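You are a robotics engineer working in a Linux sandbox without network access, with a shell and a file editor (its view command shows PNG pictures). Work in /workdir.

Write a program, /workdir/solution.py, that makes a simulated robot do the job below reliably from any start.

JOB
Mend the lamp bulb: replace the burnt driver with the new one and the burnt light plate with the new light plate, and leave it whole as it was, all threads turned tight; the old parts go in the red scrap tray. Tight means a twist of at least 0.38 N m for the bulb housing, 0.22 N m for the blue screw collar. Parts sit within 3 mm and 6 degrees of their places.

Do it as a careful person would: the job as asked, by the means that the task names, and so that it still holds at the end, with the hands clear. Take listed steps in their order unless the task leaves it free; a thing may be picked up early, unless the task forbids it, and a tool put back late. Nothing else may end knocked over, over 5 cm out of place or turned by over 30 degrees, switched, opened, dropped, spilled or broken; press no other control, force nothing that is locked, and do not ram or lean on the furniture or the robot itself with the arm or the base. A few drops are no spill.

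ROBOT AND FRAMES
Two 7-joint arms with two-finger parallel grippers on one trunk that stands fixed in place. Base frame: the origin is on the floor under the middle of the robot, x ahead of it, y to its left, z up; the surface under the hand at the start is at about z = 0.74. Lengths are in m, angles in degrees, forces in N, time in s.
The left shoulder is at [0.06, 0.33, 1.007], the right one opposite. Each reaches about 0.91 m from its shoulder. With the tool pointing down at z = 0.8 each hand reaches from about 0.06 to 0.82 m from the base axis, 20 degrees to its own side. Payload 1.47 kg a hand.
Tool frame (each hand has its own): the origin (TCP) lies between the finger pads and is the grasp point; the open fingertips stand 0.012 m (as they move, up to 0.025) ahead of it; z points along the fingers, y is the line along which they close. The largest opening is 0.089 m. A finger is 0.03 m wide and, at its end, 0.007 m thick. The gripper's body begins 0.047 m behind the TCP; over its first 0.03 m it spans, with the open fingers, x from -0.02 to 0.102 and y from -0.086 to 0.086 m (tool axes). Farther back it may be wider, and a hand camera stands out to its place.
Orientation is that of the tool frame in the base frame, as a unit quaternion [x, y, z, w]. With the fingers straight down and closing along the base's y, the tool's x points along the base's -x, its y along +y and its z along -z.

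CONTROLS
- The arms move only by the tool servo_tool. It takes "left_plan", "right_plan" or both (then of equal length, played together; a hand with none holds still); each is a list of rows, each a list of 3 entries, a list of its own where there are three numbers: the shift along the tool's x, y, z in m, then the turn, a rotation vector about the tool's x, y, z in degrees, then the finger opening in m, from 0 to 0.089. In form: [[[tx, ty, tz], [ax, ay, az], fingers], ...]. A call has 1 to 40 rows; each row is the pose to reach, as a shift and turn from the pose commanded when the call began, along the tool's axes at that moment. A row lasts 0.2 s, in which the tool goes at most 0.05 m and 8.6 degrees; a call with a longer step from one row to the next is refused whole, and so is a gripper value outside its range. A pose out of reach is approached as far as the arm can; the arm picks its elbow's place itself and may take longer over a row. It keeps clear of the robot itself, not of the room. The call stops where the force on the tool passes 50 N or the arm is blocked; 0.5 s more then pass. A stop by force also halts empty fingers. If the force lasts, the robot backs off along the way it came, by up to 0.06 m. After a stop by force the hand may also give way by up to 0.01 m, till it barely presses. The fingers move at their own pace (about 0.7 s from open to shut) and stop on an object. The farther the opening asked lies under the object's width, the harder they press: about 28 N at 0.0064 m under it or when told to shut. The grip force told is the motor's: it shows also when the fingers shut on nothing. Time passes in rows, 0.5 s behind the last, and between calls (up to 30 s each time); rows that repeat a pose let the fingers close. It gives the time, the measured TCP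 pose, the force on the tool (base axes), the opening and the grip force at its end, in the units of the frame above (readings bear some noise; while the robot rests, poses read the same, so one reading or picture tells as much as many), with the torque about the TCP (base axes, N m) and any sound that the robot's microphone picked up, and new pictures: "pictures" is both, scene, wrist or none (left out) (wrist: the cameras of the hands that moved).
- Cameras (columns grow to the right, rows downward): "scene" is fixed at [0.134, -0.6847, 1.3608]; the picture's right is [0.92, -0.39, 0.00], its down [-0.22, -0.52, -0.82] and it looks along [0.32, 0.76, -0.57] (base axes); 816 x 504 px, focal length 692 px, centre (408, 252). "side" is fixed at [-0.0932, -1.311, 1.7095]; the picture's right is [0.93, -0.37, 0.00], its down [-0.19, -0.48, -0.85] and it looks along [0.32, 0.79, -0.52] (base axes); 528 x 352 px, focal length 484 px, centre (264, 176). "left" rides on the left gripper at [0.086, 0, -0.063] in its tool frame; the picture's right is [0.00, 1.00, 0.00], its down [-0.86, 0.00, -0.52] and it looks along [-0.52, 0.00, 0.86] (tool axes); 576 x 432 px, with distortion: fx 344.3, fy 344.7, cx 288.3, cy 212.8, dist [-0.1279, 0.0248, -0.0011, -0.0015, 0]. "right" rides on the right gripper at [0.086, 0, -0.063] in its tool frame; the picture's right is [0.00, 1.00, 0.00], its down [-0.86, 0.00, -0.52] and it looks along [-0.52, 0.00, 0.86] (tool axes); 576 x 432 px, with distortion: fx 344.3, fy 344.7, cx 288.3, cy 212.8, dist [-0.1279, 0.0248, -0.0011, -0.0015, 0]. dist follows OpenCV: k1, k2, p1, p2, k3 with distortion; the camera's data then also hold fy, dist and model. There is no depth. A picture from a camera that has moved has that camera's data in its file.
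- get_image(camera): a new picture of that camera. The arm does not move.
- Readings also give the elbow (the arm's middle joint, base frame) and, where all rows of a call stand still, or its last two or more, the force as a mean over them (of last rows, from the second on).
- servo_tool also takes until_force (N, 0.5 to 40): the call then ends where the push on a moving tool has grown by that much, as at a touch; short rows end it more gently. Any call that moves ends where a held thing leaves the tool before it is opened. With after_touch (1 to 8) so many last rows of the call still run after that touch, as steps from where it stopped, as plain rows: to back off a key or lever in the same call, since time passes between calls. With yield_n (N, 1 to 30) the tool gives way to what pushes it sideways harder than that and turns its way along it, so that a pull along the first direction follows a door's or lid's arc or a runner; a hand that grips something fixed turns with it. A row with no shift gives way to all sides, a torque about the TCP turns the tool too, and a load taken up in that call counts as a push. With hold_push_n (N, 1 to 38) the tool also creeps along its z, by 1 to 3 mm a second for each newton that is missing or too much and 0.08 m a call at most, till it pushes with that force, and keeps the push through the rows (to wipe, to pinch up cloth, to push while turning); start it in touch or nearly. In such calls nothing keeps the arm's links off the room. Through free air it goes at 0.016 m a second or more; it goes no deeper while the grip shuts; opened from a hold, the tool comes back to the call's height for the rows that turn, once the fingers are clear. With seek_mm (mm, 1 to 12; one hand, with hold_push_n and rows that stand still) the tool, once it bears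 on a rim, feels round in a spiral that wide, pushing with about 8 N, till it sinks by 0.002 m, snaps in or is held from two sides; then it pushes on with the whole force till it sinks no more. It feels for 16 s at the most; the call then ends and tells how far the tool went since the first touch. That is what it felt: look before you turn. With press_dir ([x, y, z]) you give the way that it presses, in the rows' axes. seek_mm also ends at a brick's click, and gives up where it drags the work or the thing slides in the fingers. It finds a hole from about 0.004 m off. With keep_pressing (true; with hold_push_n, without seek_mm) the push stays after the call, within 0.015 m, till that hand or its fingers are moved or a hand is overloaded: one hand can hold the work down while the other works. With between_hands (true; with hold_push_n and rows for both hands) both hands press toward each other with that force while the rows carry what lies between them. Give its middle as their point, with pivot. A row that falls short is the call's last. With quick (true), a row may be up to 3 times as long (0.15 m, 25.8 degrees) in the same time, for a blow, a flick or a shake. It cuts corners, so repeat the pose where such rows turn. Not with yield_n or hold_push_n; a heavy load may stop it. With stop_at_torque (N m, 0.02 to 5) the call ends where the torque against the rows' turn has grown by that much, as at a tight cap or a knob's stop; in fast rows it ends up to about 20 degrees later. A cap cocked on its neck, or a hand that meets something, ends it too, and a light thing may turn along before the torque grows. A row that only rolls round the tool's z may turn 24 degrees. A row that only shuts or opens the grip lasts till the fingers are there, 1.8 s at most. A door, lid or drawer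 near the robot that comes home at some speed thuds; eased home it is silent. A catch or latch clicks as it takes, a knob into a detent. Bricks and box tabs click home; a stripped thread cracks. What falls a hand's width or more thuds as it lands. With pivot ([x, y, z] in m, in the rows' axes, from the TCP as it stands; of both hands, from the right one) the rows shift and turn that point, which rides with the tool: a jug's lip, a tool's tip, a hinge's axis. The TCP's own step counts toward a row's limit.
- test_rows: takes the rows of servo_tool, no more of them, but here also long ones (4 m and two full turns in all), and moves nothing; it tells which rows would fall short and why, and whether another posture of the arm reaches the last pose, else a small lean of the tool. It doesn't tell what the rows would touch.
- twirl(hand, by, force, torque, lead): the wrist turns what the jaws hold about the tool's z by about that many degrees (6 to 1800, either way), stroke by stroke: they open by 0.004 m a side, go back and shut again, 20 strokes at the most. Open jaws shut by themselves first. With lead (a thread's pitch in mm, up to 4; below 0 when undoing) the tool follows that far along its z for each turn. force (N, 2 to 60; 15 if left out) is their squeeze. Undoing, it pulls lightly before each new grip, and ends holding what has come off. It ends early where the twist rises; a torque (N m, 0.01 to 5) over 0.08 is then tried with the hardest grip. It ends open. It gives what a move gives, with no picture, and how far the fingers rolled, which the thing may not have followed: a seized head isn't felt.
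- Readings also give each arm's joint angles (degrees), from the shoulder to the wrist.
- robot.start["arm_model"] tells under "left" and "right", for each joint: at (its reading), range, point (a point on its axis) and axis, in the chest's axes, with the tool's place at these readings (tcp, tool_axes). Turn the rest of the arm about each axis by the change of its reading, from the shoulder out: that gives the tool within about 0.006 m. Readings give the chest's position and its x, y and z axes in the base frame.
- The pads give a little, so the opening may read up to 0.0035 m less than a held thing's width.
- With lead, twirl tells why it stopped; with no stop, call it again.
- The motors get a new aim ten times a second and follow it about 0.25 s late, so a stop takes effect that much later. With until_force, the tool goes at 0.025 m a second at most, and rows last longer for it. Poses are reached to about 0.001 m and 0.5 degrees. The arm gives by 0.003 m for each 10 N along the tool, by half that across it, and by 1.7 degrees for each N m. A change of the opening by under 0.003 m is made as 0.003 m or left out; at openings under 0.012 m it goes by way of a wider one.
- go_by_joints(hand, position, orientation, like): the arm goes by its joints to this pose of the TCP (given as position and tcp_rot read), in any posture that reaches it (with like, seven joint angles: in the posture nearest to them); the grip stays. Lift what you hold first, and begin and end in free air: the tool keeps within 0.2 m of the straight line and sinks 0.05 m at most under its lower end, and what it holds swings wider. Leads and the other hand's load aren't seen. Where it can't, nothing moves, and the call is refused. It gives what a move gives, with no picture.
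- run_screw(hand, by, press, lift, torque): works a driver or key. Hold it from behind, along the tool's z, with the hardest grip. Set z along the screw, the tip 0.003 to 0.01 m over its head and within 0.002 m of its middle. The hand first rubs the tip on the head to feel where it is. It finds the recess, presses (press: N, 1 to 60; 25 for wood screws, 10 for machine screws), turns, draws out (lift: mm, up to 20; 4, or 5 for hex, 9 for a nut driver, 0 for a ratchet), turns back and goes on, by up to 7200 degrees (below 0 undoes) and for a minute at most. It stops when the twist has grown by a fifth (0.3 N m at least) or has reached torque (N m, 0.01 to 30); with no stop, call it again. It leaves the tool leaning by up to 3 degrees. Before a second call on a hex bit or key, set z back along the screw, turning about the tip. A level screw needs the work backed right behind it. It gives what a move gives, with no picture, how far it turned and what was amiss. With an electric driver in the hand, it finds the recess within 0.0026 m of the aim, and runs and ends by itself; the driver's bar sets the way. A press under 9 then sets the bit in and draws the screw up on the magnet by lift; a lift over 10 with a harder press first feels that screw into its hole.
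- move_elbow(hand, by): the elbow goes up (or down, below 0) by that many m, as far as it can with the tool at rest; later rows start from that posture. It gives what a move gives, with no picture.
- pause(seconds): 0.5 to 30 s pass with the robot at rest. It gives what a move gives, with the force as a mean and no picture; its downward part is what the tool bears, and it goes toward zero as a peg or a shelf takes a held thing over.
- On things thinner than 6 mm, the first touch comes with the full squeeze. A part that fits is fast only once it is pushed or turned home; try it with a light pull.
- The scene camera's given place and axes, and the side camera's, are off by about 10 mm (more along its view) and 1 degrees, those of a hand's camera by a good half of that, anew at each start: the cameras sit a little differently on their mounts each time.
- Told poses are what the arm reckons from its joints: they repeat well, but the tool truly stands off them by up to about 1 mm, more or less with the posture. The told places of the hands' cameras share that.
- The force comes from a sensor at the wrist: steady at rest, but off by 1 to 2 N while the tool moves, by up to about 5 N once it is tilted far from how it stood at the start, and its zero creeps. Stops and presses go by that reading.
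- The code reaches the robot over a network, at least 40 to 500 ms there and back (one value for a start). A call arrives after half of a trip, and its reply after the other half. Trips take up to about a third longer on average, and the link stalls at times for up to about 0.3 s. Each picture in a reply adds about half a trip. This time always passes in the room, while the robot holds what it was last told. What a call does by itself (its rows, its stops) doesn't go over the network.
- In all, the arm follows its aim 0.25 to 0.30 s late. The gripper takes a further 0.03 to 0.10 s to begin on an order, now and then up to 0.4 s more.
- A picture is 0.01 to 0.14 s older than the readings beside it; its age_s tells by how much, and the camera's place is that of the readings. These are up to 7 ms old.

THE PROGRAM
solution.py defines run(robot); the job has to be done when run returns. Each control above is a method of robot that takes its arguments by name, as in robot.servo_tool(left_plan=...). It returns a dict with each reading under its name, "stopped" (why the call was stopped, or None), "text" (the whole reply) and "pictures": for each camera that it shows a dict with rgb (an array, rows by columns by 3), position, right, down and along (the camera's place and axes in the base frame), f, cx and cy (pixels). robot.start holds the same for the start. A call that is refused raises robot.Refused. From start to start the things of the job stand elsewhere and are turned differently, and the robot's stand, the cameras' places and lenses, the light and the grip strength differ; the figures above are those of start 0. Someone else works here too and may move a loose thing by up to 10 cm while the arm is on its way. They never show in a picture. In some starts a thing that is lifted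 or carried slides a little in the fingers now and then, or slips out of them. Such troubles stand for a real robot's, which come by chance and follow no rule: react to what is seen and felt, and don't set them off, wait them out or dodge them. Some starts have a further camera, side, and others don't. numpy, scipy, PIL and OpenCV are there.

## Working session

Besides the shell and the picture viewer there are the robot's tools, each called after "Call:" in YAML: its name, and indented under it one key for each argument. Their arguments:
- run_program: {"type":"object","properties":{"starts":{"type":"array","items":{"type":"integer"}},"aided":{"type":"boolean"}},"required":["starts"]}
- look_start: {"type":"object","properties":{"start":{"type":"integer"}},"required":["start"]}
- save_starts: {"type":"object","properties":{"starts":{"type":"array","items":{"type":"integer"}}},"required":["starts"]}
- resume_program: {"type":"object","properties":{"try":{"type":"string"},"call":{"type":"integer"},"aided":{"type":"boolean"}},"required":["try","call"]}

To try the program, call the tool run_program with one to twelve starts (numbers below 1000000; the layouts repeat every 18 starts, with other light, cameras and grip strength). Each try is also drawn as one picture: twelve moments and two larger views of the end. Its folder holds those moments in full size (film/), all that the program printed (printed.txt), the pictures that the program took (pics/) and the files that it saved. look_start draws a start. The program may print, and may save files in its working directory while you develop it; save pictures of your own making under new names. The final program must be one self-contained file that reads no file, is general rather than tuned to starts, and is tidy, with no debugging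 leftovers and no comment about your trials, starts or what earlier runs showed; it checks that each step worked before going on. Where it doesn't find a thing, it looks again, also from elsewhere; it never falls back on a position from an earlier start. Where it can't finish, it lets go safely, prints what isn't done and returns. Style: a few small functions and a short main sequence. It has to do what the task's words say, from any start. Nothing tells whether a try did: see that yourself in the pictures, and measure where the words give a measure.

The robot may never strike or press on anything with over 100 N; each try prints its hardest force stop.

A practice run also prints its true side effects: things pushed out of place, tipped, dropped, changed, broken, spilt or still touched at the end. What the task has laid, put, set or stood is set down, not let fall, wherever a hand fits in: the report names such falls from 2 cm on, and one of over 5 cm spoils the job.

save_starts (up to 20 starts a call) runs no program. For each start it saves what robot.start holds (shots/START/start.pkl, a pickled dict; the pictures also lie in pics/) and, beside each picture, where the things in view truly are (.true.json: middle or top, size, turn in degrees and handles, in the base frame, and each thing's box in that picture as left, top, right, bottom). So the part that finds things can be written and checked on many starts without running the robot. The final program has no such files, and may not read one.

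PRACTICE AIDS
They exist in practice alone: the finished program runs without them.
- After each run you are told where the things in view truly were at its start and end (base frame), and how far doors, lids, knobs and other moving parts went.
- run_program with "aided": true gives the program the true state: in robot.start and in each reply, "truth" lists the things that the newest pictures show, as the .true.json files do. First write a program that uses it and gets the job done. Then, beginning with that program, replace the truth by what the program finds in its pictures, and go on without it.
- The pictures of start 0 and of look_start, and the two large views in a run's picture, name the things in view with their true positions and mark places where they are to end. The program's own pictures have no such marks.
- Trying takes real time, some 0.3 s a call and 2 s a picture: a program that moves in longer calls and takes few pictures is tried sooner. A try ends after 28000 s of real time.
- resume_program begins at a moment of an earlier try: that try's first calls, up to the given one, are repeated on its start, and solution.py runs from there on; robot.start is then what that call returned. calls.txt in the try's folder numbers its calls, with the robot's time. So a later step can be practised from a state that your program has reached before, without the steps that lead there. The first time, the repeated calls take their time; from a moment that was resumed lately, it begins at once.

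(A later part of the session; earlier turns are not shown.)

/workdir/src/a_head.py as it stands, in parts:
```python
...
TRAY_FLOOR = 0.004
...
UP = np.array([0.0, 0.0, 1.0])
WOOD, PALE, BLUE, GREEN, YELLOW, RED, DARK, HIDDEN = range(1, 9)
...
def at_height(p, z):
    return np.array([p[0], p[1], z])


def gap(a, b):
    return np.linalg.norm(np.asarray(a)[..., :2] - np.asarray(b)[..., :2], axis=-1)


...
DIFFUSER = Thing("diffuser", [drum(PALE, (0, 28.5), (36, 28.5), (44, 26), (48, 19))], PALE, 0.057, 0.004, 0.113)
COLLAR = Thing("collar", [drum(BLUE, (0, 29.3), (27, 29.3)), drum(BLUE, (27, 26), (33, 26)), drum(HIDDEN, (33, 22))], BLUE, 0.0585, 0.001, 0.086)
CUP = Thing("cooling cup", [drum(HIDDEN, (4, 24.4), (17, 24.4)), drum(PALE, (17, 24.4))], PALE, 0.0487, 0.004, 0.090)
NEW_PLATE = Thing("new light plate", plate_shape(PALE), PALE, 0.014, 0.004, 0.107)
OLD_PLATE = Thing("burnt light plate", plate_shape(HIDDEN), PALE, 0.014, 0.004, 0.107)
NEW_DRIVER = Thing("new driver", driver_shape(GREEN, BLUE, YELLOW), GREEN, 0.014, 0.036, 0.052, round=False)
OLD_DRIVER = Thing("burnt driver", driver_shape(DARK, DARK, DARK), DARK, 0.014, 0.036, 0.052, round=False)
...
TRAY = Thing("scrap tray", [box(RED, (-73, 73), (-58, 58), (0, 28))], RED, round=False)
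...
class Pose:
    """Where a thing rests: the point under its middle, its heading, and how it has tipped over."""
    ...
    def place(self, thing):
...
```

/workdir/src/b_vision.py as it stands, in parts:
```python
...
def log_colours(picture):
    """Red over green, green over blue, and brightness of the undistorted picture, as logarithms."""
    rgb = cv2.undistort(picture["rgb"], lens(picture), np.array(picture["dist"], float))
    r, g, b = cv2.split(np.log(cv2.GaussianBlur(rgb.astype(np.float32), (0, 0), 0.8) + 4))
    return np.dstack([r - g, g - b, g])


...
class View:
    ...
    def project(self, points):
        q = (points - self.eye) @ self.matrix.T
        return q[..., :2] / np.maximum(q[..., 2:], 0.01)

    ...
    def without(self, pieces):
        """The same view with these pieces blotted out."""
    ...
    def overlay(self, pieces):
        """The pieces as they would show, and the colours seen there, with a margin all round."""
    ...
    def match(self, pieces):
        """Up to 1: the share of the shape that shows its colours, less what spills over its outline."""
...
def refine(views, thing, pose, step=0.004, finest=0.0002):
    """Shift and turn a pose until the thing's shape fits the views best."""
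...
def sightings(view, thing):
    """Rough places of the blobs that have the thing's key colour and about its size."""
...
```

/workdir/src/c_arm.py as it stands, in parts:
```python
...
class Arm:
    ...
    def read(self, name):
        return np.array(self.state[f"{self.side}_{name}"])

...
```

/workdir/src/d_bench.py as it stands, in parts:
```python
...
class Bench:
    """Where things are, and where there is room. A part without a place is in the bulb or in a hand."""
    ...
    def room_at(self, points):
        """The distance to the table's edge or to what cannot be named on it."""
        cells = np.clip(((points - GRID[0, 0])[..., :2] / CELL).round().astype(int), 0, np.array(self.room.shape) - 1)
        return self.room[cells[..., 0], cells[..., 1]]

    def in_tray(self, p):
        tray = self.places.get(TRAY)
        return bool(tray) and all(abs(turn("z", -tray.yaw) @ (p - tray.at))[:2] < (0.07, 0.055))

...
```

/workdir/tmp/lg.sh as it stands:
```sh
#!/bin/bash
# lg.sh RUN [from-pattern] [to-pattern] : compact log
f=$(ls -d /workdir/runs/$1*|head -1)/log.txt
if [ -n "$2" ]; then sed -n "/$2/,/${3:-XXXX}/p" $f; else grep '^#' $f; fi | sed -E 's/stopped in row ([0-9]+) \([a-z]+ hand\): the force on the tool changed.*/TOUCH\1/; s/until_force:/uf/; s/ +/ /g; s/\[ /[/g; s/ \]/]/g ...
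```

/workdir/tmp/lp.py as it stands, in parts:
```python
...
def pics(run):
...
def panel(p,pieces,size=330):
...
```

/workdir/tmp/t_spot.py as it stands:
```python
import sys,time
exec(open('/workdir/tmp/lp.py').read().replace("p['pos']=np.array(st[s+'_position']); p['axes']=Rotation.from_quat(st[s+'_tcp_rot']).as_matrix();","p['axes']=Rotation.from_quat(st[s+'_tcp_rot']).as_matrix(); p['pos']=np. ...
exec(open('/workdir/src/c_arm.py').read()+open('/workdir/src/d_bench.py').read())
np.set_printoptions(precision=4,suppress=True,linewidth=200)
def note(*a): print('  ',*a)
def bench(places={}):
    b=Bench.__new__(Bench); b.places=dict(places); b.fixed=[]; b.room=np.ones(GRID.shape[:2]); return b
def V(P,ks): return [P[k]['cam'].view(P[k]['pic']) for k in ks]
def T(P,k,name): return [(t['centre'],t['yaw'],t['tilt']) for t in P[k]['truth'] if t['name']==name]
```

Call:
run_program:
  starts: [36,37,38,39,40,41,42,43,44,45,46,47]
  aided: true

```text
start 36: the program ran to its end; ended at 720 s after 409 calls; force stops 0; side effects: none; picture: runs/020_start36/film.png
truly, at the start (base frame, m): new driver middle [0.504, -0.166, 0.765], turned -88.0 degrees; new light plate middle [0.371, -0.226, 0.747], turned -137.0 degrees; bulb housing middle [0.445, -0.08, 0.798], turned -90.0 degrees; blue screw collar middle [0.445, -0.08, 0.842], turned -90.0 degrees; white diffuser middle [0.445, -0.08, 0.877], turned -90.0 degrees; bulb scrap top [0.334, 0.086, 0.744], turned -93.0 degrees; leaflet middle [0.653, -0.01, 0.873], turned -82.0 degrees; red scrap tray middle [0.334, 0.086, 0.754], turned -93.0 degrees; long reflector rod middle [0.455, -0.71, 0.753], turned -89.0 degrees
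truly, at the end (base frame, m): new driver middle [0.445, -0.08, 0.817], turned -90.0 degrees; new light plate middle [0.445, -0.08, 0.854], turned -2.0 degrees; bulb housing middle [0.445, -0.08, 0.798], turned -90.0 degrees; blue screw collar middle [0.445, -0.08, 0.842], turned -91.0 degrees; white diffuser middle [0.445, -0.08, 0.877], turned 19.0 degrees; burnt driver middle [0.334, 0.058, 0.769], turned 90.0 degrees; burnt light plate middle [0.337, 0.118, 0.751], turned 30.0 degrees; bulb scrap top [0.334, 0.086, 0.744], turned -93.0 degrees; long reflector rod middle [0.455, -0.71, 0.753], turned -89.0 degrees; folded dipole middle [0.455, -0.782, 0.76], turned -90.0 degrees
the new driver slipped out of the fingers
the fingers did not close on the new light plate
The bulb is mended.

start 37: the program ran to its end; ended at 396 s after 240 calls; force stops 0; side effects: bulb driver old was dropped, not set down; picture: runs/020_start37/film.png
truly, at the start (base frame, m): new driver middle [0.467, 0.024, 0.765], turned -158.0 degrees; new light plate middle [0.669, -0.201, 0.747], turned -87.0 degrees; bulb housing middle [0.645, 0.07, 0.798], turned -90.0 degrees; blue screw collar middle [0.645, 0.07, 0.842], turned -90.0 degrees; white diffuser middle [0.645, 0.07, 0.877], turned -90.0 degrees; bulb scrap top [0.524, 0.248, 0.744], turned -112.0 degrees; red scrap tray middle [0.524, 0.248, 0.754], turned -112.0 degrees
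truly, at the end (base frame, m): new driver middle [0.467, 0.024, 0.765], turned -158.0 degrees; cooling cup middle [0.481, -0.16, 0.751], turned -75.0 degrees; new light plate middle [0.669, -0.201, 0.747], turned -87.0 degrees; bulb housing middle [0.645, 0.07, 0.798], turned -90.0 degrees; blue screw collar middle [0.68, 0.221, 0.756], turned -104.0 degrees; white diffuser middle [0.541, -0.06, 0.764], turned -75.0 degrees; burnt driver middle [0.645, 0.07, 0.817], turned -90.0 degrees; burnt light plate middle [0.539, 0.279, 0.751], turned -30.0 degrees; bulb scrap top [0.524, 0.248, 0.744], turned -112.0 degrees
the burnt driver slipped out of the fingers
the burnt driver is not where it was
a move was refused: row 1 steps farther than a row can; nothing moved
the burnt driver is not where it was
the burnt driver is not where it was
the left hand did not get to [0.6  0.06 0.81]
the burnt driver is not where it was
Stopped: the burnt driver keeps giving trouble.
Not done: scrap burnt driver, put in new driver, put in cooling cup, put in new light plate, screw on collar, snap on diffuser

start 38: the program ran to its end; ended at 615 s after 340 calls; force stops 0; side effects: none; picture: runs/020_start38/film.png
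truly, at the start (base frame, m): new driver middle [0.44, -0.205, 0.765], turned 116.0 degrees; new light plate middle [0.614, -0.294, 0.747], turned 22.0 degrees; bulb housing middle [0.545, -0.03, 0.798], turned -90.0 degrees; blue screw collar middle [0.545, -0.03, 0.842], turned -90.0 degrees; white diffuser middle [0.545, -0.03, 0.877], turned -90.0 degrees; bulb scrap top [0.608, 0.239, 0.744], turned -91.0 degrees
truly, at the end (base frame, m): new driver middle [0.545, -0.03, 0.817], turned -90.0 degrees; new light plate middle [0.545, -0.03, 0.854], turned 120.0 degrees; bulb housing middle [0.545, -0.03, 0.798], turned -90.0 degrees; blue screw collar middle [0.545, -0.03, 0.842], turned -153.0 degrees; white diffuser middle [0.545, -0.03, 0.877], turned -36.0 degrees; burnt driver middle [0.611, 0.267, 0.769], turned -90.0 degrees; burnt light plate middle [0.604, 0.208, 0.751], turned -45.0 degrees; bulb scrap top [0.608, 0.239, 0.744], turned -91.0 degrees; long reflector rod middle [0.555, -0.66, 0.753], turned -89.0 degrees
the cooling cup slipped out of the fingers
The bulb is mended.

start 39: the program ran to its end; ended at 494 s after 287 calls; force stops 0; side effects: bulb plate old was dropped, not set down; picture: runs/020_start39/film.png
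truly, at the start (base frame, m): new driver middle [0.563, -0.116, 0.765], turned 44.0 degrees; new light plate middle [0.419, -0.155, 0.747], turned 141.0 degrees; bulb housing middle [0.495, -0.03, 0.798], turned -90.0 degrees; blue screw collar middle [0.495, -0.03, 0.842], turned -90.0 degrees; white diffuser middle [0.495, -0.03, 0.877], turned -90.0 degrees; bulb scrap top [0.491, 0.236, 0.744], turned -103.0 degrees; red scrap tray middle [0.491, 0.236, 0.754], turned -103.0 degrees
truly, at the end (base frame, m): new driver middle [0.563, -0.116, 0.765], turned 44.0 degrees; cooling cup middle [0.495, -0.03, 0.842], turned -90.0 degrees; new light plate middle [0.419, -0.155, 0.747], turned 141.0 degrees; bulb housing middle [0.495, -0.03, 0.798], turned -90.0 degrees; blue screw collar middle [0.38, 0.1, 0.756], turned -104.0 degrees; white diffuser middle [0.34, -0.02, 0.764], turned -75.0 degrees; burnt light plate middle [0.577, 0.125, 0.747], turned -101.0 degrees; bulb scrap top [0.491, 0.236, 0.744], turned -103.0 degrees; long reflector rod middle [0.505, -0.66, 0.753], turned -89.0 degrees; folded dipole middle [0.505, -0.732, 0.76], turned -90.0 degrees
the burnt light plate slipped out of the fingers
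the fingers did not close on the burnt light plate
the fingers did not close on the burnt light plate
the fingers did not close on the burnt light plate
the fingers did not close on the burnt light plate
the fingers did not close on the burnt light plate
the fingers did not close on the burnt light plate
Stopped: the burnt light plate keeps giving trouble.
Not done: scrap burnt light plate, take off cooling cup, scrap burnt driver, put in new driver, put in cooling cup, put in new light plate, screw on collar, snap on diffuser

start 40: the program ran to its end; ended at 851 s after 436 calls; force stops 0; side effects: none; picture: runs/020_start40/film.png
truly, at the start (base frame, m): new driver middle [0.637, -0.21, 0.765], turned 44.0 degrees; new light plate middle [0.761, 0.078, 0.747], turned 148.0 degrees; bulb housing middle [0.645, 0.07, 0.798], turned -90.0 degrees; blue screw collar middle [0.645, 0.07, 0.842], turned -90.0 degrees; white diffuser middle [0.645, 0.07, 0.877], turned -90.0 degrees; bulb scrap top [0.559, 0.242, 0.744], turned -88.0 degrees; red scrap tray middle [0.559, 0.242, 0.754], turned -88.0 degrees
truly, at the end (base frame, m): new driver middle [0.645, 0.07, 0.817], turned -90.0 degrees; new light plate middle [0.646, 0.07, 0.854], turned -146.0 degrees; bulb housing middle [0.645, 0.07, 0.798], turned -90.0 degrees; blue screw collar middle [0.645, 0.07, 0.842], turned -38.0 degrees; white diffuser middle [0.645, 0.07, 0.877], turned -24.0 degrees; burnt driver middle [0.56, 0.271, 0.769], turned -90.0 degrees; burnt light plate middle [0.561, 0.215, 0.751], turned -45.0 degrees; bulb scrap top [0.559, 0.242, 0.744], turned -88.0 degrees
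the fingers did not close on the cooling cup
the cooling cup slipped out of the fingers
the cooling cup does not lie on its seat
The bulb is mended.

start 41: the program ran to its end; ended at 713 s after 367 calls; force stops 0; side effects: none; picture: runs/020_start41/film.png
truly, at the start (base frame, m): new driver middle [0.389, -0.235, 0.747], turned -71.0 degrees; new light plate middle [0.494, 0.057, 0.747], turned -33.0 degrees; bulb housing middle [0.445, -0.03, 0.798], turned -90.0 degrees; blue screw collar middle [0.445, -0.03, 0.842], turned -90.0 degrees; white diffuser middle [0.445, -0.03, 0.877], turned -90.0 degrees; bulb scrap top [0.486, 0.259, 0.744], turned -57.0 degrees; red scrap tray middle [0.486, 0.259, 0.754], turned -57.0 degrees; leaflet middle [0.702, -0.024, 0.873], turned -93.0 degrees
truly, at the end (base frame, m): new driver middle [0.445, -0.029, 0.817], turned -90.0 degrees; new light plate middle [0.446, -0.03, 0.854], turned -97.0 degrees; bulb housing middle [0.445, -0.03, 0.798], turned -90.0 degrees; blue screw collar middle [0.445, -0.03, 0.842], turned -31.0 degrees; white diffuser middle [0.445, -0.03, 0.877], turned -43.0 degrees; burnt driver middle [0.472, 0.285, 0.769], turned -60.0 degrees; burnt light plate middle [0.502, 0.233, 0.751], turned -45.0 degrees; bulb scrap top [0.486, 0.259, 0.744], turned -57.0 degrees; long reflector rod middle [0.455, -0.66, 0.753], turned -89.0 degrees; folded dipole middle [0.455, -0.732, 0.76], turned -90.0 degrees
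the new light plate slipped out of the fingers
the diffuser is not where it was
The bulb is mended.

start 42: the program ran to its end; ended at 857 s after 474 calls; force stops 0; side effects: none; picture: runs/020_start42/film.png
truly, at the start (base frame, m): new driver middle [0.547, -0.11, 0.765], turned -117.0 degrees; new light plate middle [0.523, -0.179, 0.747], turned -50.0 degrees; bulb housing middle [0.645, 0.07, 0.798], turned -90.0 degrees; blue screw collar middle [0.645, 0.07, 0.842], turned -90.0 degrees; white diffuser middle [0.645, 0.07, 0.877], turned -90.0 degrees; bulb scrap top [0.722, 0.222, 0.744], turned -54.0 degrees; red scrap tray middle [0.722, 0.222, 0.754], turned -54.0 degrees
truly, at the end (base frame, m): new driver middle [0.645, 0.07, 0.817], turned -90.0 degrees; cooling cup middle [0.644, 0.07, 0.842], turned -54.0 degrees; new light plate middle [0.644, 0.07, 0.854], turned 55.0 degrees; bulb housing middle [0.645, 0.07, 0.798], turned -90.0 degrees; blue screw collar middle [0.52, -0.041, 0.756], turned 15.0 degrees; white diffuser middle [0.48, 0.08, 0.764], turned -60.0 degrees; burnt driver middle [0.706, 0.244, 0.769], turned -60.0 degrees; burnt light plate middle [0.736, 0.197, 0.751], turned -59.0 degrees; bulb scrap top [0.722, 0.222, 0.744], turned -54.0 degrees
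the collar slipped out of the fingers
the collar did not go in
the collar did not go in
the collar did not go in
the collar did not go in
the collar did not go in
the collar did not go in
Stopped: the collar keeps giving trouble.
Not done: screw on collar, snap on diffuser

start 43: the program ran to its end; ended at 690 s after 363 calls; force stops 0; side effects: none; picture: runs/020_start43/film.png
truly, at the start (base frame, m): new driver middle [0.642, -0.154, 0.765], turned -9.0 degrees; new light plate middle [0.478, -0.284, 0.747], turned -4.0 degrees; bulb housing middle [0.545, -0.08, 0.798], turned -90.0 degrees; blue screw collar middle [0.545, -0.08, 0.842], turned -90.0 degrees; white diffuser middle [0.545, -0.08, 0.877], turned -90.0 degrees; bulb scrap top [0.422, 0.136, 0.744], turned -111.0 degrees; red scrap tray middle [0.422, 0.136, 0.754], turned -111.0 degrees
truly, at the end (base frame, m): new driver middle [0.545, -0.08, 0.817], turned -90.0 degrees; new light plate middle [0.547, -0.08, 0.854], turned 98.0 degrees; bulb housing middle [0.545, -0.08, 0.798], turned -90.0 degrees; blue screw collar middle [0.545, -0.08, 0.842], turned 79.0 degrees; white diffuser middle [0.545, -0.08, 0.877], turned 42.0 degrees; burnt driver middle [0.406, 0.099, 0.769], turned 45.0 degrees; burnt light plate middle [0.436, 0.163, 0.751], turned 30.0 degrees; bulb scrap top [0.423, 0.136, 0.744], turned -111.0 degrees
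the diffuser slipped out of the fingers
The bulb is mended.

start 44: the program ran to its end; ended at 767 s after 422 calls; force stops 0; side effects: none; picture: runs/020_start44/film.png
truly, at the start (base frame, m): new driver middle [0.504, -0.033, 0.765], turned 89.0 degrees; new light plate middle [0.578, -0.236, 0.747], turned 73.0 degrees; bulb housing middle [0.595, 0.02, 0.798], turned -90.0 degrees; blue screw collar middle [0.595, 0.02, 0.842], turned -90.0 degrees; white diffuser middle [0.595, 0.02, 0.877], turned -90.0 degrees; bulb scrap top [0.611, 0.228, 0.744], turned -112.0 degrees; red scrap tray middle [0.611, 0.228, 0.754], turned -112.0 degrees
truly, at the end (base frame, m): new driver middle [0.595, 0.02, 0.817], turned -90.0 degrees; new light plate middle [0.595, 0.02, 0.854], turned -84.0 degrees; bulb housing middle [0.595, 0.02, 0.798], turned -90.0 degrees; blue screw collar middle [0.595, 0.02, 0.842], turned -60.0 degrees; white diffuser middle [0.595, 0.02, 0.877], turned 98.0 degrees; burnt driver middle [0.6, 0.198, 0.769], turned -105.0 degrees; burnt light plate middle [0.623, 0.255, 0.751], turned -45.0 degrees; bulb scrap top [0.611, 0.227, 0.744], turned -112.0 degrees
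the diffuser slipped out of the fingers
the cooling cup did not go in
The bulb is mended.

start 45: the program ran to its end; ended at 275 s after 166 calls; force stops 0; side effects: bulb collar is still touched; picture: runs/020_start45/film.png
truly, at the start (base frame, m): new driver middle [0.516, 0.019, 0.765], turned 122.0 degrees; new light plate middle [0.416, -0.13, 0.747], turned -22.0 degrees; bulb housing middle [0.545, -0.08, 0.798], turned -90.0 degrees; blue screw collar middle [0.545, -0.08, 0.842], turned -90.0 degrees; white diffuser middle [0.545, -0.08, 0.877], turned -90.0 degrees; bulb scrap top [0.521, 0.152, 0.744], turned -114.0 degrees; red scrap tray middle [0.521, 0.152, 0.754], turned -114.0 degrees
truly, at the end (base frame, m): new driver middle [0.516, 0.019, 0.765], turned 122.0 degrees; new light plate middle [0.416, -0.13, 0.747], turned -22.0 degrees; bulb housing middle [0.379, -0.24, 0.776], turned -133.0 degrees; blue screw collar middle [0.38, -0.242, 0.826], turned 39.0 degrees; white diffuser middle [0.4, -0.02, 0.764], turned -75.0 degrees; burnt light plate middle [0.38, -0.243, 0.832], turned -119.0 degrees; bulb scrap top [0.521, 0.152, 0.744], turned -114.0 degrees; red scrap tray middle [0.521, 0.152, 0.754], turned -114.0 degrees
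the collar slipped out of the fingers
something is in the way of the collar
something is in the way of the collar
something is in the way of the collar
something is in the way of the collar
something is in the way of the collar
something is in the way of the collar
Stopped: the collar keeps giving trouble.
Not done: take off collar, scrap burnt light plate, take off cooling cup, scrap burnt driver, put in new driver, put in cooling cup, put in new light plate, screw on collar, snap on diffuser

start 46: the program ran to its end; ended at 544 s after 292 calls; force stops 0; side effects: none; picture: runs/020_start46/film.png
truly, at the start (base frame, m): new driver middle [0.299, -0.183, 0.765], turned -92.0 degrees; new light plate middle [0.571, -0.301, 0.747], turned 133.0 degrees; bulb housing middle [0.495, -0.03, 0.798], turned -90.0 degrees; blue screw collar middle [0.495, -0.03, 0.842], turned -90.0 degrees; white diffuser middle [0.495, -0.03, 0.877], turned -90.0 degrees; bulb scrap top [0.477, 0.146, 0.744], turned -59.0 degrees; red scrap tray middle [0.477, 0.146, 0.754], turned -59.0 degrees; leaflet middle [0.755, -0.086, 0.873], turned -88.0 degrees
truly, at the end (base frame, m): new driver middle [0.299, -0.183, 0.765], turned -92.0 degrees; cooling cup middle [0.38, -0.24, 0.751], turned -90.0 degrees; new light plate middle [0.571, -0.301, 0.747], turned 133.0 degrees; bulb housing middle [0.495, -0.03, 0.798], turned -90.0 degrees; blue screw collar middle [0.36, 0.06, 0.756], turned -120.0 degrees; white diffuser middle [0.34, -0.059, 0.764], turned -90.0 degrees; burnt driver middle [0.489, -0.033, 0.83], turned -100.0 degrees; burnt light plate middle [0.491, 0.123, 0.751], turned -45.0 degrees; bulb scrap top [0.477, 0.146, 0.744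], turned -59.0 degrees; long reflector rod middle [0.505, -0.66, 0.753], turned -89.0 degrees; folded dipole middle [0.505, -0.732, 0.76], turned -90.0 degrees
the burnt driver slipped out of the fingers
the burnt driver is not where it was
the burnt driver is not where it was
the burnt driver is not where it was
the burnt driver is not where it was
the burnt driver is not where it was
the burnt driver is not where it was
Stopped: the burnt driver keeps giving trouble.
Not done: scrap burnt driver, put in new driver, put in cooling cup, put in new light plate, screw on collar, snap on diffuser

start 47: the program ran to its end; ended at 759 s after 385 calls; force stops 0; side effects: none; picture: runs/020_start47/film.png
truly, at the start (base frame, m): new driver middle [0.557, 0.036, 0.765], turned 39.0 degrees; new light plate middle [0.353, -0.132, 0.747], turned 174.0 degrees; bulb housing middle [0.495, -0.08, 0.798], turned -90.0 degrees; blue screw collar middle [0.495, -0.08, 0.842], turned -90.0 degrees; white diffuser middle [0.495, -0.08, 0.877], turned -90.0 degrees; bulb scrap top [0.406, 0.096, 0.744], turned -106.0 degrees; red scrap tray middle [0.406, 0.096, 0.754], turned -106.0 degrees; leaflet middle [0.701, 0.014, 0.873], turned -88.0 degrees
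truly, at the end (base frame, m): new driver middle [0.495, -0.08, 0.817], turned -90.0 degrees; new light plate middle [0.495, -0.08, 0.854], turned 141.0 degrees; bulb housing middle [0.495, -0.08, 0.798], turned -90.0 degrees; blue screw collar middle [0.495, -0.08, 0.842], turned 1.0 degrees; white diffuser middle [0.495, -0.08, 0.877], turned 30.0 degrees; burnt driver middle [0.396, 0.069, 0.769], turned 75.0 degrees; burnt light plate middle [0.418, 0.124, 0.751], turned 14.0 degrees; bulb scrap top [0.406, 0.096, 0.744], turned -106.0 degrees; long reflector rod middle [0.505, -0.71, 0.753], turned -89.0 degrees
the new driver slipped out of the fingers
The bulb is mended.
```

```bash
cd /workdir; W=170 tmp/lg.sh 020_start45 "step take_off collar" "# park" | grep -v "image" | awk 'NR<14 || NR>22' | head -100
```

```text
# ==== step take_off collar @06:32
54 L t94 n2 [.5449 -.0803 .9296] y89.9 l-.1 F[-.2,.2,.1] T[-.02,-.04,-.01] o.0880 g0 
55 L t96 n3 [.5445 -.0793 .8867] y89.8 l-.0 F[.1,.3,.3] T[-.04,.01,.0] o.0880 g0 
56 L t98 n9 [.5452 -.0795 .8521] y89.8 l-.0 F[-.2,.0,.5] T[.02,-.04,-.01] o.0880 g0 uf4
57 L t99 n2 [.5452 -.0795 .8519] y89.8 l-.0 F[.0,-.1,.4] T[.02,-.03,.0] o.0576 g22 
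58 L t100 n2 [.5452 -.0795 .8519] y-269.7 l.1 F[-.2,-.1,.3] T[.02,-.03,.0] o.0781 g0 
59 L t102 n5 [.5452 -.0803 .8528] y14.8 l.1 F[.4,.1,-.1] T[.0,.06,-.01] o.0781 g0 
60 L t103 n2 [.5452 -.0801 .853] y14.9 l.1 F[.1,.9,.7] T[-.01,.05,-.02] o.0581 g23 
61 L t106 n10 [.5448 -.0797 .8536] y-217.9 l.3 F[-1.5,3.0,3.8] T[.0,-.01,-.03] o.0581 g23 
 T blue screw collar c[.545,-.08,.843] yaw 37.0 tilt 0 z[.826,.86]
62 L t108 n9 [.5449 -.0802 .8541] y-105.1 l.0 F[.9,.7,2.4] T[-.07,.22,.0] o.0581 g22 
 T blue screw collar c[.545,-.08,.844] yaw 150.0 tilt 0 z[.827,.86]
63 L t109 n2 [.5448 -.0801 .853] y-105.1 l.0 F[.3,.0,.0] T[.01,.04,.0] o.0781 g0 
70 L t123 n8 [.5457 -.0806 .8549] y-234.4 l.2 F[-.1,.5,.3] T[-.06,-.02,.0] o.0777 g0 
71 L t125 n7 [.5448 -.0803 .8552] y14.6 l.1 F[-.2,.4,-.3] T[-.05,-.03,.0] o.0777 g0 
72 L t126 n2 [.5449 -.08 .8553] y14.6 l.1 F[-.1,1.1,.8] T[.04,.05,-.01] o.0587 g26 
73 L t128 n10 [.5452 -.08 .8559] y-217.7 l.1 F[-.4,.6,3.0] T[-.03,.0,-.04] o.0587 g26 
 T blue screw collar c[.545,-.08,.846] yaw 157.0 tilt 0 z[.829,.862]
74 L t131 n9 [.5451 -.0796 .8566] y-105.0 l.2 F[-.7,.5,2.7] T[.03,-.01,-.05] o.0587 g26 
 T blue screw collar c[.545,-.08,.846] yaw -90.0 tilt 0 z[.83,.863]
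75 L t132 n2 [.5449 -.0802 .8554] y-105.2 l-.2 F[-.1,.2,.3] T[-.02,-.01,.0] o.0781 g0 
76 L t134 n8 [.5447 -.0804 .8558] y-234.7 l.0 F[-.1,-.2,.1] T[.05,-.02,.0] o.0781 g0 
77 L t136 n7 [.5456 -.0799 .8555] y14.7 l.1 F[-.1,.0,.4] T[.01,-.02,.0] o.0781 g0 
78 L t137 n2 [.5454 -.0798 .8556] y14.7 l.1 F[-.5,.8,.6] T[.01,.01,-.01] o.0581 g25 
79 L t140 n10 [.5448 -.0798 .8563] y-217.9 l.1 F[-1.7,2.4,.7] T[.02,-.03,-.04] o.0581 g25 
 T blue screw collar c[.545,-.08,.847] yaw 37.0 tilt 0 z[.83,.864]
80 L t142 n9 [.5448 -.0803 .8572] y-105.2 l.1 F[-.1,-.4,.2] T[.06,-.01,.0] o.0581 g25 
 T blue screw collar c[.545,-.08,.848] yaw 150.0 tilt 0 z[.831,.864]
81 L t143 n2 [.5448 -.0803 .8572] y-105.2 l.1 F[.0,.0,.2] T[.02,.0,-.01] o.0781 g0 
82 L t146 n8 [.5452 -.0807 .8573] y-234.5 l-.0 F[-.2,-.2,.3] T[.05,-.03,.01] o.0781 g0 
83 L t148 n7 [.5452 -.08 .8576] y14.7 l-.1 F[-.1,.2,.0] T[-.02,-.01,.0] o.0781 g0 
84 L t149 n2 [.5451 -.0799 .8577] y14.8 l-.1 F[-.4,.7,.5] T[.03,-.03,-.01] o.0587 g27 
85 L t152 n10 [.5448 -.08 .8582] y-218.1 l-.0 F[-.4,.3,.2] T[-.02,-.06,.0] o.0587 g27 
 T blue screw collar c[.545,-.08,.848] yaw -83.0 tilt 0 z[.832,.865]
86 L t154 n9 [.5455 -.0799 .8583] y-105.3 l.2 F[-.2,.3,.1] T[-.01,-.01,-.01] o.0587 g28 
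 T blue screw collar c[.545,-.08,.848] yaw 30.0 tilt 0 z[.832,.865]
87 L t156 n7 [.5455 -.0805 .8699] y-105.4 l.2 F[.3,.1,.1] T[.01,.03,-.01] o.0587 g27 uf5
 T blue screw collar c[.545,-.08,.86] yaw 30.0 tilt 0 z[.843,.877]
88 L t157 n3 [.5451 -.0795 .8758] y-105.0 l-.3 F[-.1,.0,.0] T[.02,-.02,.0] o.0587 g27 uf8
 T blue screw collar c[.545,-.079,.866] yaw 31.0 tilt 0 z[.849,.883]
89 L t158 n3 [.5451 -.079 .9303] y-105.4 l.1 F[-.2,.0,.1] T[.03,-.04,-.01] o.0788 g0 
 T blue screw collar c[.545,-.08,.848] yaw 80.0 tilt 0 z[.832,.865]
 T burnt light plate c[.545,-.079,.854] yaw -76.0 tilt 0 z[.847,.861]
# DROP collar [.5451 -.079 .9303] 
# RETRY the collar slipped out of the fingers 
# ==== step take_off collar @06:37
90 L t159 n2 [.545 -.0795 .93] y-105.4 l-.2 F[.1,.0,.0] T[.02,.01,.0] o.0827 g0 
91 L t160 n2 [.5448 -.0795 .93] y-105.4 l-.2 F[.1,.4,-.1] T[-.05,.01,-.01] o.0889 g0 
94 L t162 n4 [.4713 -.0183 .9949] y-100.2 l.1 F[-.1,-.1,-.2] T[.03,-.02,-.01] o.0889 g0 
96 L t164 n8 [.4722 -.0184 .9944] y-220.0 l.1 F[-.3,.5,.0] T[-.04,-.06,.0] o.0889 g0 
98 L t167 n8 [.4722 -.0185 .9949] y19.8 l-.0 F[.3,.1,.2] T[.01,.04,.0] o.0889 g0 
# spot collar 
100 L t168 n2 [.4722 -.0185 .9949] y19.9 l-.0 F[.1,.4,.1] T[-.05,.0,.0] o.0889 g0 
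101 L t171 n11 [.5451 -.0805 .9296] y-270.0 l.4 F[-.1,.1,.0] T[.0,-.01,-.01] o.0889 g0 
102 L t172 n3 [.545 -.079 .8869] y89.8 l-.0 F[-.1,.2,-.1] T[.0,-.02,.0] o.0889 g0 
103 L t174 n9 [.545 -.0801 .8518] y89.8 l-.0 F[-.5,-.3,.5] T[.06,-.07,.0] o.0889 g0 uf4
104 L t176 n2 [.545 -.0801 .852] y89.8 l-.0 F[-.4,.3,.7] T[-.01,-.03,-.01] o.0587 g26 
105 L t177 n2 [.545 -.0801 .852] y89.8 l-.0 F[.0,-.1,.3] T[.04,.01,-.01] o.0781 g0 
106 L t179 n5 [.5454 -.0801 .8517] y14.9 l.3 F[.0,.2,.4] T[.0,.0,-.02] o.0781 g0 
107 L t180 n2 [.5451 -.0799 .8519] y14.9 l.3 F[-.6,1.7,.9] T[.03,.07,-.03] o.0587 g28 
108 L t182 n10 [.5449 -.0797 .8533] y-217.8 l.1 F[-.5,-.2,.1] T[.01,-.05,-.03] o.0587 g28 
 T bulb housing c[.545,-.08,.8] yaw 35.0 tilt 0 z[.764,.836]
 T blue screw collar c[.545,-.08,.85] yaw -153.0 tilt 0 z[.833,.866]
 T burnt light plate c[.544,-.08,.856] yaw 49.0 tilt 0 z[.849,.863]
109 L t185 n9 [.5451 -.0801 .8545] y-104.9 l.1 F[-.1,.5,2.9] T[-.02,.03,-.04] o.0587 g28 
 T bulb housing c[.545,-.08,.801] yaw 148.0 tilt 0 z[.765,.837]
 T blue screw collar c[.545,-.08,.851] yaw -40.0 tilt 0 z[.834,.867]
 T burnt light plate c[.546,-.08,.857] yaw 162.0 tilt 0 z[.85,.864]
110 L t186 n2 [.5449 -.0801 .853] y-105.4 l.1 F[-.1,.2,.5] T[-.04,-.02,.0] o.0781 g0 
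111 L t188 n8 [.5445 -.0801 .853] y-234.5 l-.0 F[.3,.4,.0] T[-.04,.04,-.02] o.0781 g0 
112 L t190 n7 [.5449 -.0804 .8533] y14.7 l-.0 F[-.2,.0,.2] T[.0,-.03,.01] o.0781 g0 
113 L t191 n2 [.5449 -.0801 .8535] y14.7 l.0 F[-.4,1.3,1.1] T[.02,.01,-.01] o.0581 g25 
114 L t194 n10 [.545 -.0801 .855] y-218.1 l-.0 F[.1,.7,2.5] T[.03,.04,-.06] o.0581 g26 
 T bulb housing c[.545,-.08,.802] yaw -85.0 tilt 0 z[.766,.838]
 T blue screw collar c[.545,-.08,.852] yaw 87.0 tilt 0 z[.835,.869]
 T burnt light plate c[.545,-.079,.858] yaw -71.0 tilt 0 z[.851,.865]
115 L t196 n9 [.5449 -.08 .856] y-105.0 l.1 F[-1.2,.5,4.3] T[.07,.07,-.08] o.0581 g25 
 T bulb housing c[.545,-.08,.803] yaw 28.0 tilt 0 z[.767,.839]
 T blue screw collar c[.545,-.08,.853] yaw -160.0 tilt 0 z[.837,.87]
 T burnt light plate c[.544,-.08,.859] yaw 42.0 tilt 0 z[.852,.866]
116 L t198 n2 [.5451 -.0801 .854] y-105.3 l.1 F[.4,.0,.1] T[.01,.05,-.01] o.0781 g0 
117 L t200 n8 [.5447 -.0802 .854] y-234.7 l-.0 F[.0,-.2,.3] T[.05,.0,.01] o.0781 g0 
118 L t202 n7 [.5449 -.0799 .8549] y14.6 l-.1 F[-.1,.2,.3] T[-.01,-.03,-.02] o.0781 g0 
119 L t203 n2 [.5448 -.08 .8549] y14.6 l-.1 F[-.2,.4,.5] T[-.04,-.03,-.02] o.0583 g26 
120 L t206 n10 [.5452 -.0801 .8561] y-218.1 l-.1 F[-.4,.3,2.8] T[.02,.01,-.05] o.0583 g26 
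 T bulb housing c[.545,-.08,.804] yaw 155.0 tilt 0 z[.768,.84]
 T blue screw collar c[.545,-.08,.854] yaw -32.0 tilt 0 z[.838,.871]
 T burnt light plate c[.546,-.08,.86] yaw 170.0 tilt 0 z[.853,.867]
121 L t208 n9 [.5452 -.0796 .8571] y-104.7 l-.2 F[-3.6,2.9,5.5] T[-.03,-.07,-.06] o.0583 g26 
 T bulb housing c[.545,-.08,.805] yaw -91.0 tilt 0 z[.769,.842]
 T blue screw collar c[.545,-.08,.856] yaw 81.0 tilt 0 z[.839,.872]
 T burnt light plate c[.545,-.079,.861] yaw -77.0 tilt 0 z[.854,.869]
122 L t210 n2 [.5454 -.0806 .8561] y-105.3 l-.2 F[.0,.0,.0] T[.02,-.01,-.01] o.0783 g0 
 T bulb housing c[.545,-.08,.805] yaw -91.0 tilt 0 z[.769,.841]
 T burnt light plate c[.545,-.079,.861] yaw -77.0 tilt 0 z[.854,.868]
123 L t212 n8 [.5447 -.08 .856] y-234.5 l-.2 F[.3,-.2,.4] T[.05,.05,-.01] o.0783 g0 
124 L t214 n7 [.5454 -.0802 .855] y14.9 l.1 F[-.3,-.4,.0] T[.07,-.05,.0] o.0783 g0 
125 L t215 n2 [.5453 -.0799 .8554] y15.1 l.1 F[-1.0,1.4,1.0] T[.11,-.01,-.02] o.0587 g26 
 T bulb housing c[.545,-.08,.805] yaw -91.0 tilt 0 z[.769,.842]
126 L t217 n10 [.5447 -.0805 .8555] y-218.3 l.2 F[.0,.1,.1] T[.01,.01,.0] o.0587 g26 
```

```bash
cd /workdir; for s in 37 46; do echo == $s; W=200 tmp/lg.sh 020_start$s "# DROP" | grep "^#\|T burnt driver\|image left" | grep -v "   at\| at Pose" | head -16; done; echo == 39; W=200 tmp/lg.sh 020_start39 "# DROP" | grep "^#\|T burnt light\|image left" | head -30;  echo == 42; W=160 tmp/lg.sh 020_start42 "step screw_on" | grep "^#\|T blue" | grep -v " at Pose"| head -32
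```

```text
== 37
# DROP burnt driver [.6449 .0688 .9301] 
# RETRY the burnt driver slipped out of the fingers 
# ==== step scrap burnt driver @06:41
135 image left
138 image left
140 image left
142 image left
# spot burnt driver ([.6464 -.0775] 9 90 270 .6500 1.0700) ([.6464 -.0775] 12 90 270 .6400 1.0500) ([.6464 -.0775] 186 90 90 .6100 1.0400) 
# stand up -.0094 
144 image left
146 image left
148 image left
152 image left
# spot burnt driver ([.3839 -.1804] 276 90 90 .8100 .8100) ([.3839 -.1824] 273 90 90 .8100 .8100) ([.3839 -.1824] 273 90 90 .8100 .8100) 
# RETRY the burnt driver is not where it was 
# ==== step scrap burnt driver @06:42
== 46
# DROP burnt driver [.4949 -.0294 .9299] 
# RETRY the burnt driver slipped out of the fingers 
# ==== step scrap burnt driver @06:40
136 image left
 T burnt driver c[.489,-.033,.83] yaw -100.0 tilt 36 z[.803,.856]
139 image left
141 image left
143 image left
# spot burnt driver ([.4813 -.1932] 114 90 0 .4900 1.0800) ([.4813 -.1932] 111 90 0 .4900 1.0700) ([.4813 -.1932] 294 90 0 .4800 1.0600) 
# stand up -.1051 
145 image left
147 image left
149 image left
152 image left
# spot burnt driver ([.2408 -.1297] 315 90 270 .7800 1.0800) ([.2408 -.1297] 318 90 270 .7900 1.0700) ([.2408 -.1297] 135 90 90 .7600 1.0100) 
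# RETRY the burnt driver is not where it was 
== 39
# DROP burnt light plate [.4956 .0803 .9299] 
# RETRY the burnt light plate slipped out of the fingers 
# ==== step scrap burnt light plate @06:39
107 image left
 T burnt light plate c[.577,.125,.747] yaw -101.0 tilt 180 z[.74,.754]
110 image left
112 image left
114 image left
# spot burnt light plate 
117 image left
119 image left
121 image left
# spot burnt light plate 
# spot burnt light plate 
136 image left
138 image left
140 image left
# spot burnt light plate 
# spot burnt light plate 
# RETRY the fingers did not close on the burnt light plate 
# ==== step scrap burnt light plate @06:43
162 image left
165 image left
167 image left
169 image left
# spot burnt light plate 
172 image left
174 image left
176 image left
# spot burnt light plate 
== 42
# ==== step screw_on collar @06:51
# pick collar (.0300 45 0) 
# spot collar ([.4802 -.04] 0 0 0 .8300 .8300) 
 T blue screw collar c[.48,-.041,.757] yaw -130.0 tilt 0 z[.74,.773]
 T blue screw collar c[.48,-.041,.756] yaw -130.0 tilt 0 z[.74,.773]
 T blue screw collar c[.481,-.042,.757] yaw -130.0 tilt 0 z[.74,.773]
# offset [.0001 .0005 .0002] 
 T blue screw collar c[.491,-.136,.757] yaw 149.0 tilt 180 z[.74,.773]
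# DROP collar [.4807 -.041 .8973] 
# RETRY the collar slipped out of the fingers 
# ==== step screw_on collar @06:51
 T blue screw collar c[.491,-.136,.756] yaw 149.0 tilt 180 z[.74,.773]
# spot collar ([.4908 -.1376] 0 0 0 .7700 1.4400) ([.4917 -.1346] 0 0 0 .7300 1.3800) 
# pick collar (.0300 105 0) 
# spot collar ([.4889 -.1368] 0 0 0 .5700 .5700) 
 T blue screw collar c[.491,-.136,.757] yaw 149.0 tilt 180 z[.74,.773]
 T blue screw collar c[.49,-.136,.757] yaw 149.0 tilt 180 z[.74,.773]
# offset [-.0003 .0004 .001] 
 T blue screw collar c[.489,-.136,.92] yaw 149.0 tilt 180 z[.903,.936]
 T blue screw collar c[.645,.071,.92] yaw -160.0 tilt 180 z[.903,.936]
 T blue screw collar c[.645,.07,.871] yaw -160.0 tilt 180 z[.855,.888]
 T blue screw collar c[.645,.07,.866] yaw -160.0 tilt 180 z[.849,.883]
# put in collar .0185 [-.0001 -.0002 .1115] 
 T blue screw collar c[.643,.069,.866] yaw -159.0 tilt 179 z[.849,.884]
# after seek .0190 [-.0021 -.0013 .112] 
 T blue screw collar c[.643,.07,.866] yaw -159.0 tilt 179 z[.849,.884]
# RETRY the collar did not go in 
# ==== step screw_on collar @06:55
# park [.52 -.04 .74] 143.8114 .0610 .0300 
 T blue screw collar c[.643,.07,.919] yaw -159.0 tilt 179 z[.902,.937]
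 T blue screw collar c[.52,-.041,.919] yaw 149.0 tilt 180 z[.903,.936]
 T blue screw collar c[.52,-.041,.919] yaw 149.0 tilt 180 z[.902,.936]
```

```bash
cd /workdir; cat > tmp/t_d.py <<'E'
exec(open('/workdir/tmp/t_spot.py').read())
ims=[]
def show(run,ks,pose):
    P=pics(run)
    k=max(ks,key=lambda k:V(P,[k])[0].match(pose.place(OLD_DRIVER)))
    v=V(P,[k])[0]; c=log_colours(P[k]['pic'])-P[k]['cam'].wood
    m=np.zeros(c.shape[:2],np.uint8)
    for _,q in pose.place(OLD_DRIVER): cv2.fillConvexPoly(m,cv2.convexHull(v.project(q).astype(np.int32)),1)
    print(run,k,[round(w.match(pose.place(OLD_DRIVER)),2) for w in V(P,ks)],np.percentile(c[m>0],[25,50,75],axis=0).T.round(2).tolist())
    ims.extend(panel(P[k],pose.place(OLD_DRIVER),220))
A=lambda x,y:np.array([x,y,.74])
show('020_start37',[138,140,142],Pose(A(.6464,-.0775),9,90,270))
show('020_start37',[144,146,148,152],Pose(A(.3839,-.1804),276,90,90))
show('020_start46',[139,141,143],Pose(A(.4813,-.1932),114,90,0))
show('020_start46',[145,147,149,152],Pose(A(.2408,-.1297),315,90,270))
def ks(run,n=0):
    L=open('/workdir/runs/'+run+'/log.txt').read().split('# DROP burnt driver')[1]
    return [int(x) for x in re.findall(r'(\d+) image (?:left|right)',L)][1:4]
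show('018_start16',ks('018_start16'),Pose(A(.5151,.0079),109.5,90,90))
show('018_start24',ks('018_start24'),Pose(A(.5685,.0447),309,90,180))
show('018_start4',ks('018_start4'),Pose(A(.5485,.0789),198,90,180))
show('018_start5',ks('018_start5'),Pose(A(.4231,.1442),-15,90,90))
cv2.imwrite('/workdir/tmp/a.png',np.vstack([np.hstack(ims[0:8:2]),np.hstack(ims[1:8:2]),np.hstack(ims[8::2]),np.hstack(ims[9::2])]))
E
python3 tmp/t_d.py
```

```text
020_start37 138 [np.float64(0.65), np.float64(0.0), np.float64(0.43)] [[0.09, 0.1, 0.11], [-0.01, 0.02, 0.07], [-0.57, -0.31, -0.17]]
020_start37 146 [np.float64(-0.0), np.float64(0.81), np.float64(0.0), np.float64(0.0)] [[-0.07, -0.06, -0.06], [-0.2, -0.19, -0.18], [-0.44, -0.41, -0.38]]
020_start46 139 [np.float64(0.59), np.float64(0.0), np.float64(0.3)] [[0.06, 0.09, 0.11], [-0.02, 0.01, 0.07], [-0.62, -0.2, -0.06]]
020_start46 152 [np.float64(-0.07), np.float64(0.3), np.float64(0.0), np.float64(0.71)] [[-0.15, -0.12, -0.08], [-0.25, -0.22, -0.07], [-1.57, -1.51, -1.38]]
018_start16 144 [np.float64(0.83), np.float64(0.0), np.float64(0.65)] [[-0.04, 0.0, 0.05], [-0.13, -0.03, 0.07], [-1.27, -0.95, -0.77]]
018_start24 147 [np.float64(0.69), np.float64(0.39), np.float64(0.72)] [[-0.12, -0.06, -0.0], [-0.24, -0.18, -0.08], [-1.11, -0.64, -0.41]]
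018_start4 153 [np.float64(0.36), np.float64(0.7), np.float64(0.15)] [[-0.13, -0.09, -0.04], [-0.23, -0.2, -0.12], [-0.86, -0.53, -0.38]]
018_start5 140 [np.float64(0.81), np.float64(0.74), np.float64(0.62)] [[-0.09, -0.05, -0.01], [-0.22, -0.15, -0.07], [-0.83, -0.61, -0.51]]
```

View /workdir/tmp/a.png

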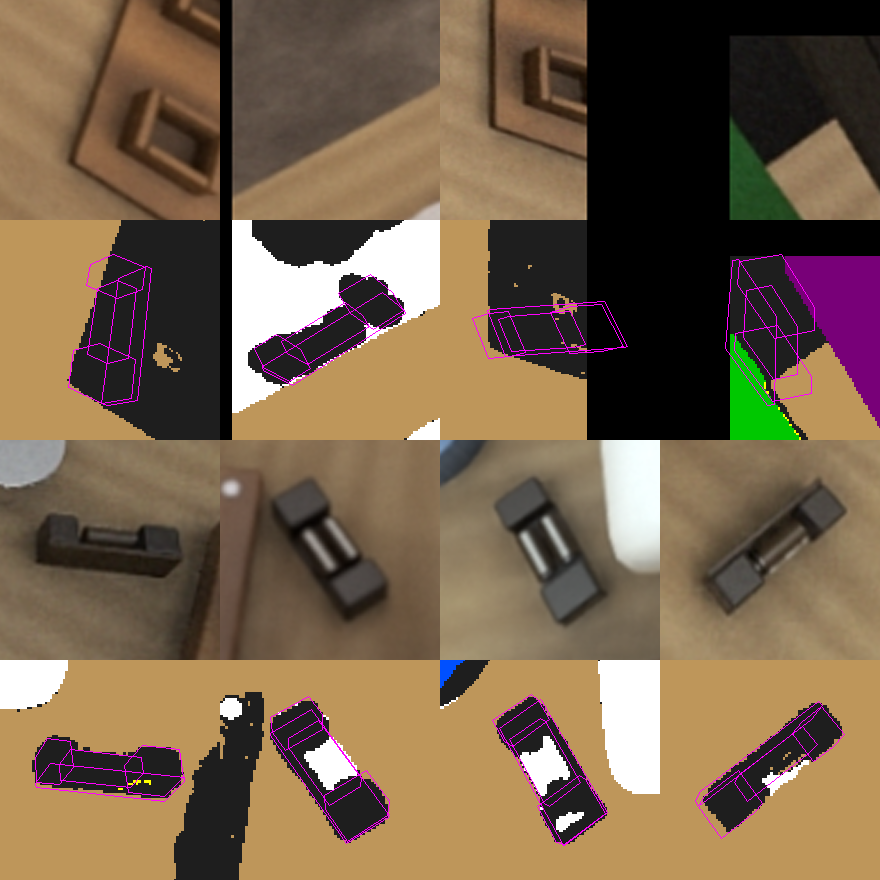

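```bash
cd /workdir; cat > tmp/t_e.py <<'E'
exec(open('/workdir/tmp/t_spot.py').read())
from multiprocessing import Pool
def note(*a): pass
class FA:
    def __init__(s,side,views): s.side=side; s.v=views
    def withdraw(s): pass
    def survey(s,l): return s.v
NAMES={'cooling cup':CUP,'white diffuser':DIFFUSER,'new light plate':NEW_PLATE,'blue screw collar':COLLAR,'new driver':NEW_DRIVER,'burnt driver':OLD_DRIVER,'burnt light plate':OLD_PLATE}
def share(view,pieces):
    drawn, seen = view.overlay(pieces)
    around = seen[(cv2.dilate(drawn, np.ones((5, 5))) == 0) & (seen != HIDDEN)]
    inside=drawn>0
    return np.isin(around, (WOOD, RED)).sum()/max(around.size,1)
def one(run):
    P=pics(run); ks=list(P); v=V(P,ks[:6]); b=Bench([FA('r',v[:3]),FA('l',v[3:])]); tray=b.places[TRAY]
    tr={}; out=[]
    for k in ks:
        for t in P[k]['truth']: tr[t['name']]=t
        if k<=ks[5] or P[k]['opening']<.085: continue
        if P[k]['pos'][2]<.95 and k%2: continue
        view0=V(P,[k])[0]
        pl={th:Pose(at_height(tr[n]['centre'],.74),tr[n]['yaw']+90,90*(tr[n]['tilt']>45 and not th.round)) for n,th in NAMES.items() if n in tr and tr[n]['centre'][2]<.78}
        for n,th in NAMES.items():
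            view=view0.without([q for o,p in pl.items() if o is not th for q in p.place(o)]+b.fixed)
            for at in sightings(view,th):
                at=at+TRAY_FLOOR*UP*b.in_tray(at)
                if b.room_at(at)<-.04: continue
                fits=[refine([view],th,Pose(at,*s),finest=.002) for s in th.stances]
                fits=[f for f in fits if f.score>.45]
                true=th in pl and gap(pl[th].at,at)<.025
                for f in fits:
                    out.append((run,k,n,bool(true),f.score,float(b.room_at(f.at)),share(view,f.place(th)),f.at[0],f.at[1],f is max(fits,key=lambda f:f.score)))
    return out
if __name__=='__main__':
    runs=[os.path.basename(r) for r in glob.glob('/workdir/runs/020_*')+glob.glob('/workdir/runs/018_*')]
    R=sum(Pool(2).map(one,runs),[]); pickle.dump(R,open('/workdir/tmp/cands.pkl','wb'))
E
cd tmp; time timeout 570 python3 t_e.py
```

```text
real	9m30.020s
user	0m0.680s
sys	0m0.124s
```

```bash
cd /workdir/tmp; pkill -f t_e.py; sed -i 's/R=sum(Pool(2).map(one,runs),\[\])/R=[]\n    for r in runs:\n        t=time.time(); R+=one(r); print(r,len(R),time.time()-t,flush=True)/; s/; pickle.dump(R/\n        pickle.dump(R/' t_e.py; tail -7 t_e.py; OMP_NUM_THREADS=1 OPENBLAS_NUM_THREADS=1 timeout 560 python3 t_e.py
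```

```text
    return out
if __name__=='__main__':
    runs=[os.path.basename(r) for r in glob.glob('/workdir/runs/020_*')+glob.glob('/workdir/runs/018_*')]
    R=[]
    for r in runs:
        t=time.time(); R+=one(r); print(r,len(R),time.time()-t,flush=True)
        pickle.dump(R,open('/workdir/tmp/cands.pkl','wb'))
020_start42 2019 54.59246897697449
020_start43 2775 27.58338475227356
020_start37 4542 60.41923642158508
020_start46 6659 89.68294095993042
020_start41 7834 33.746779918670654
020_start36 8818 42.60411286354065
020_start40 10212 40.350647926330566
020_start45 10603 16.61960506439209
020_start47 12336 58.15188646316528
020_start38 12821 17.735860586166382
020_start39 14997 96.8176920413971
```

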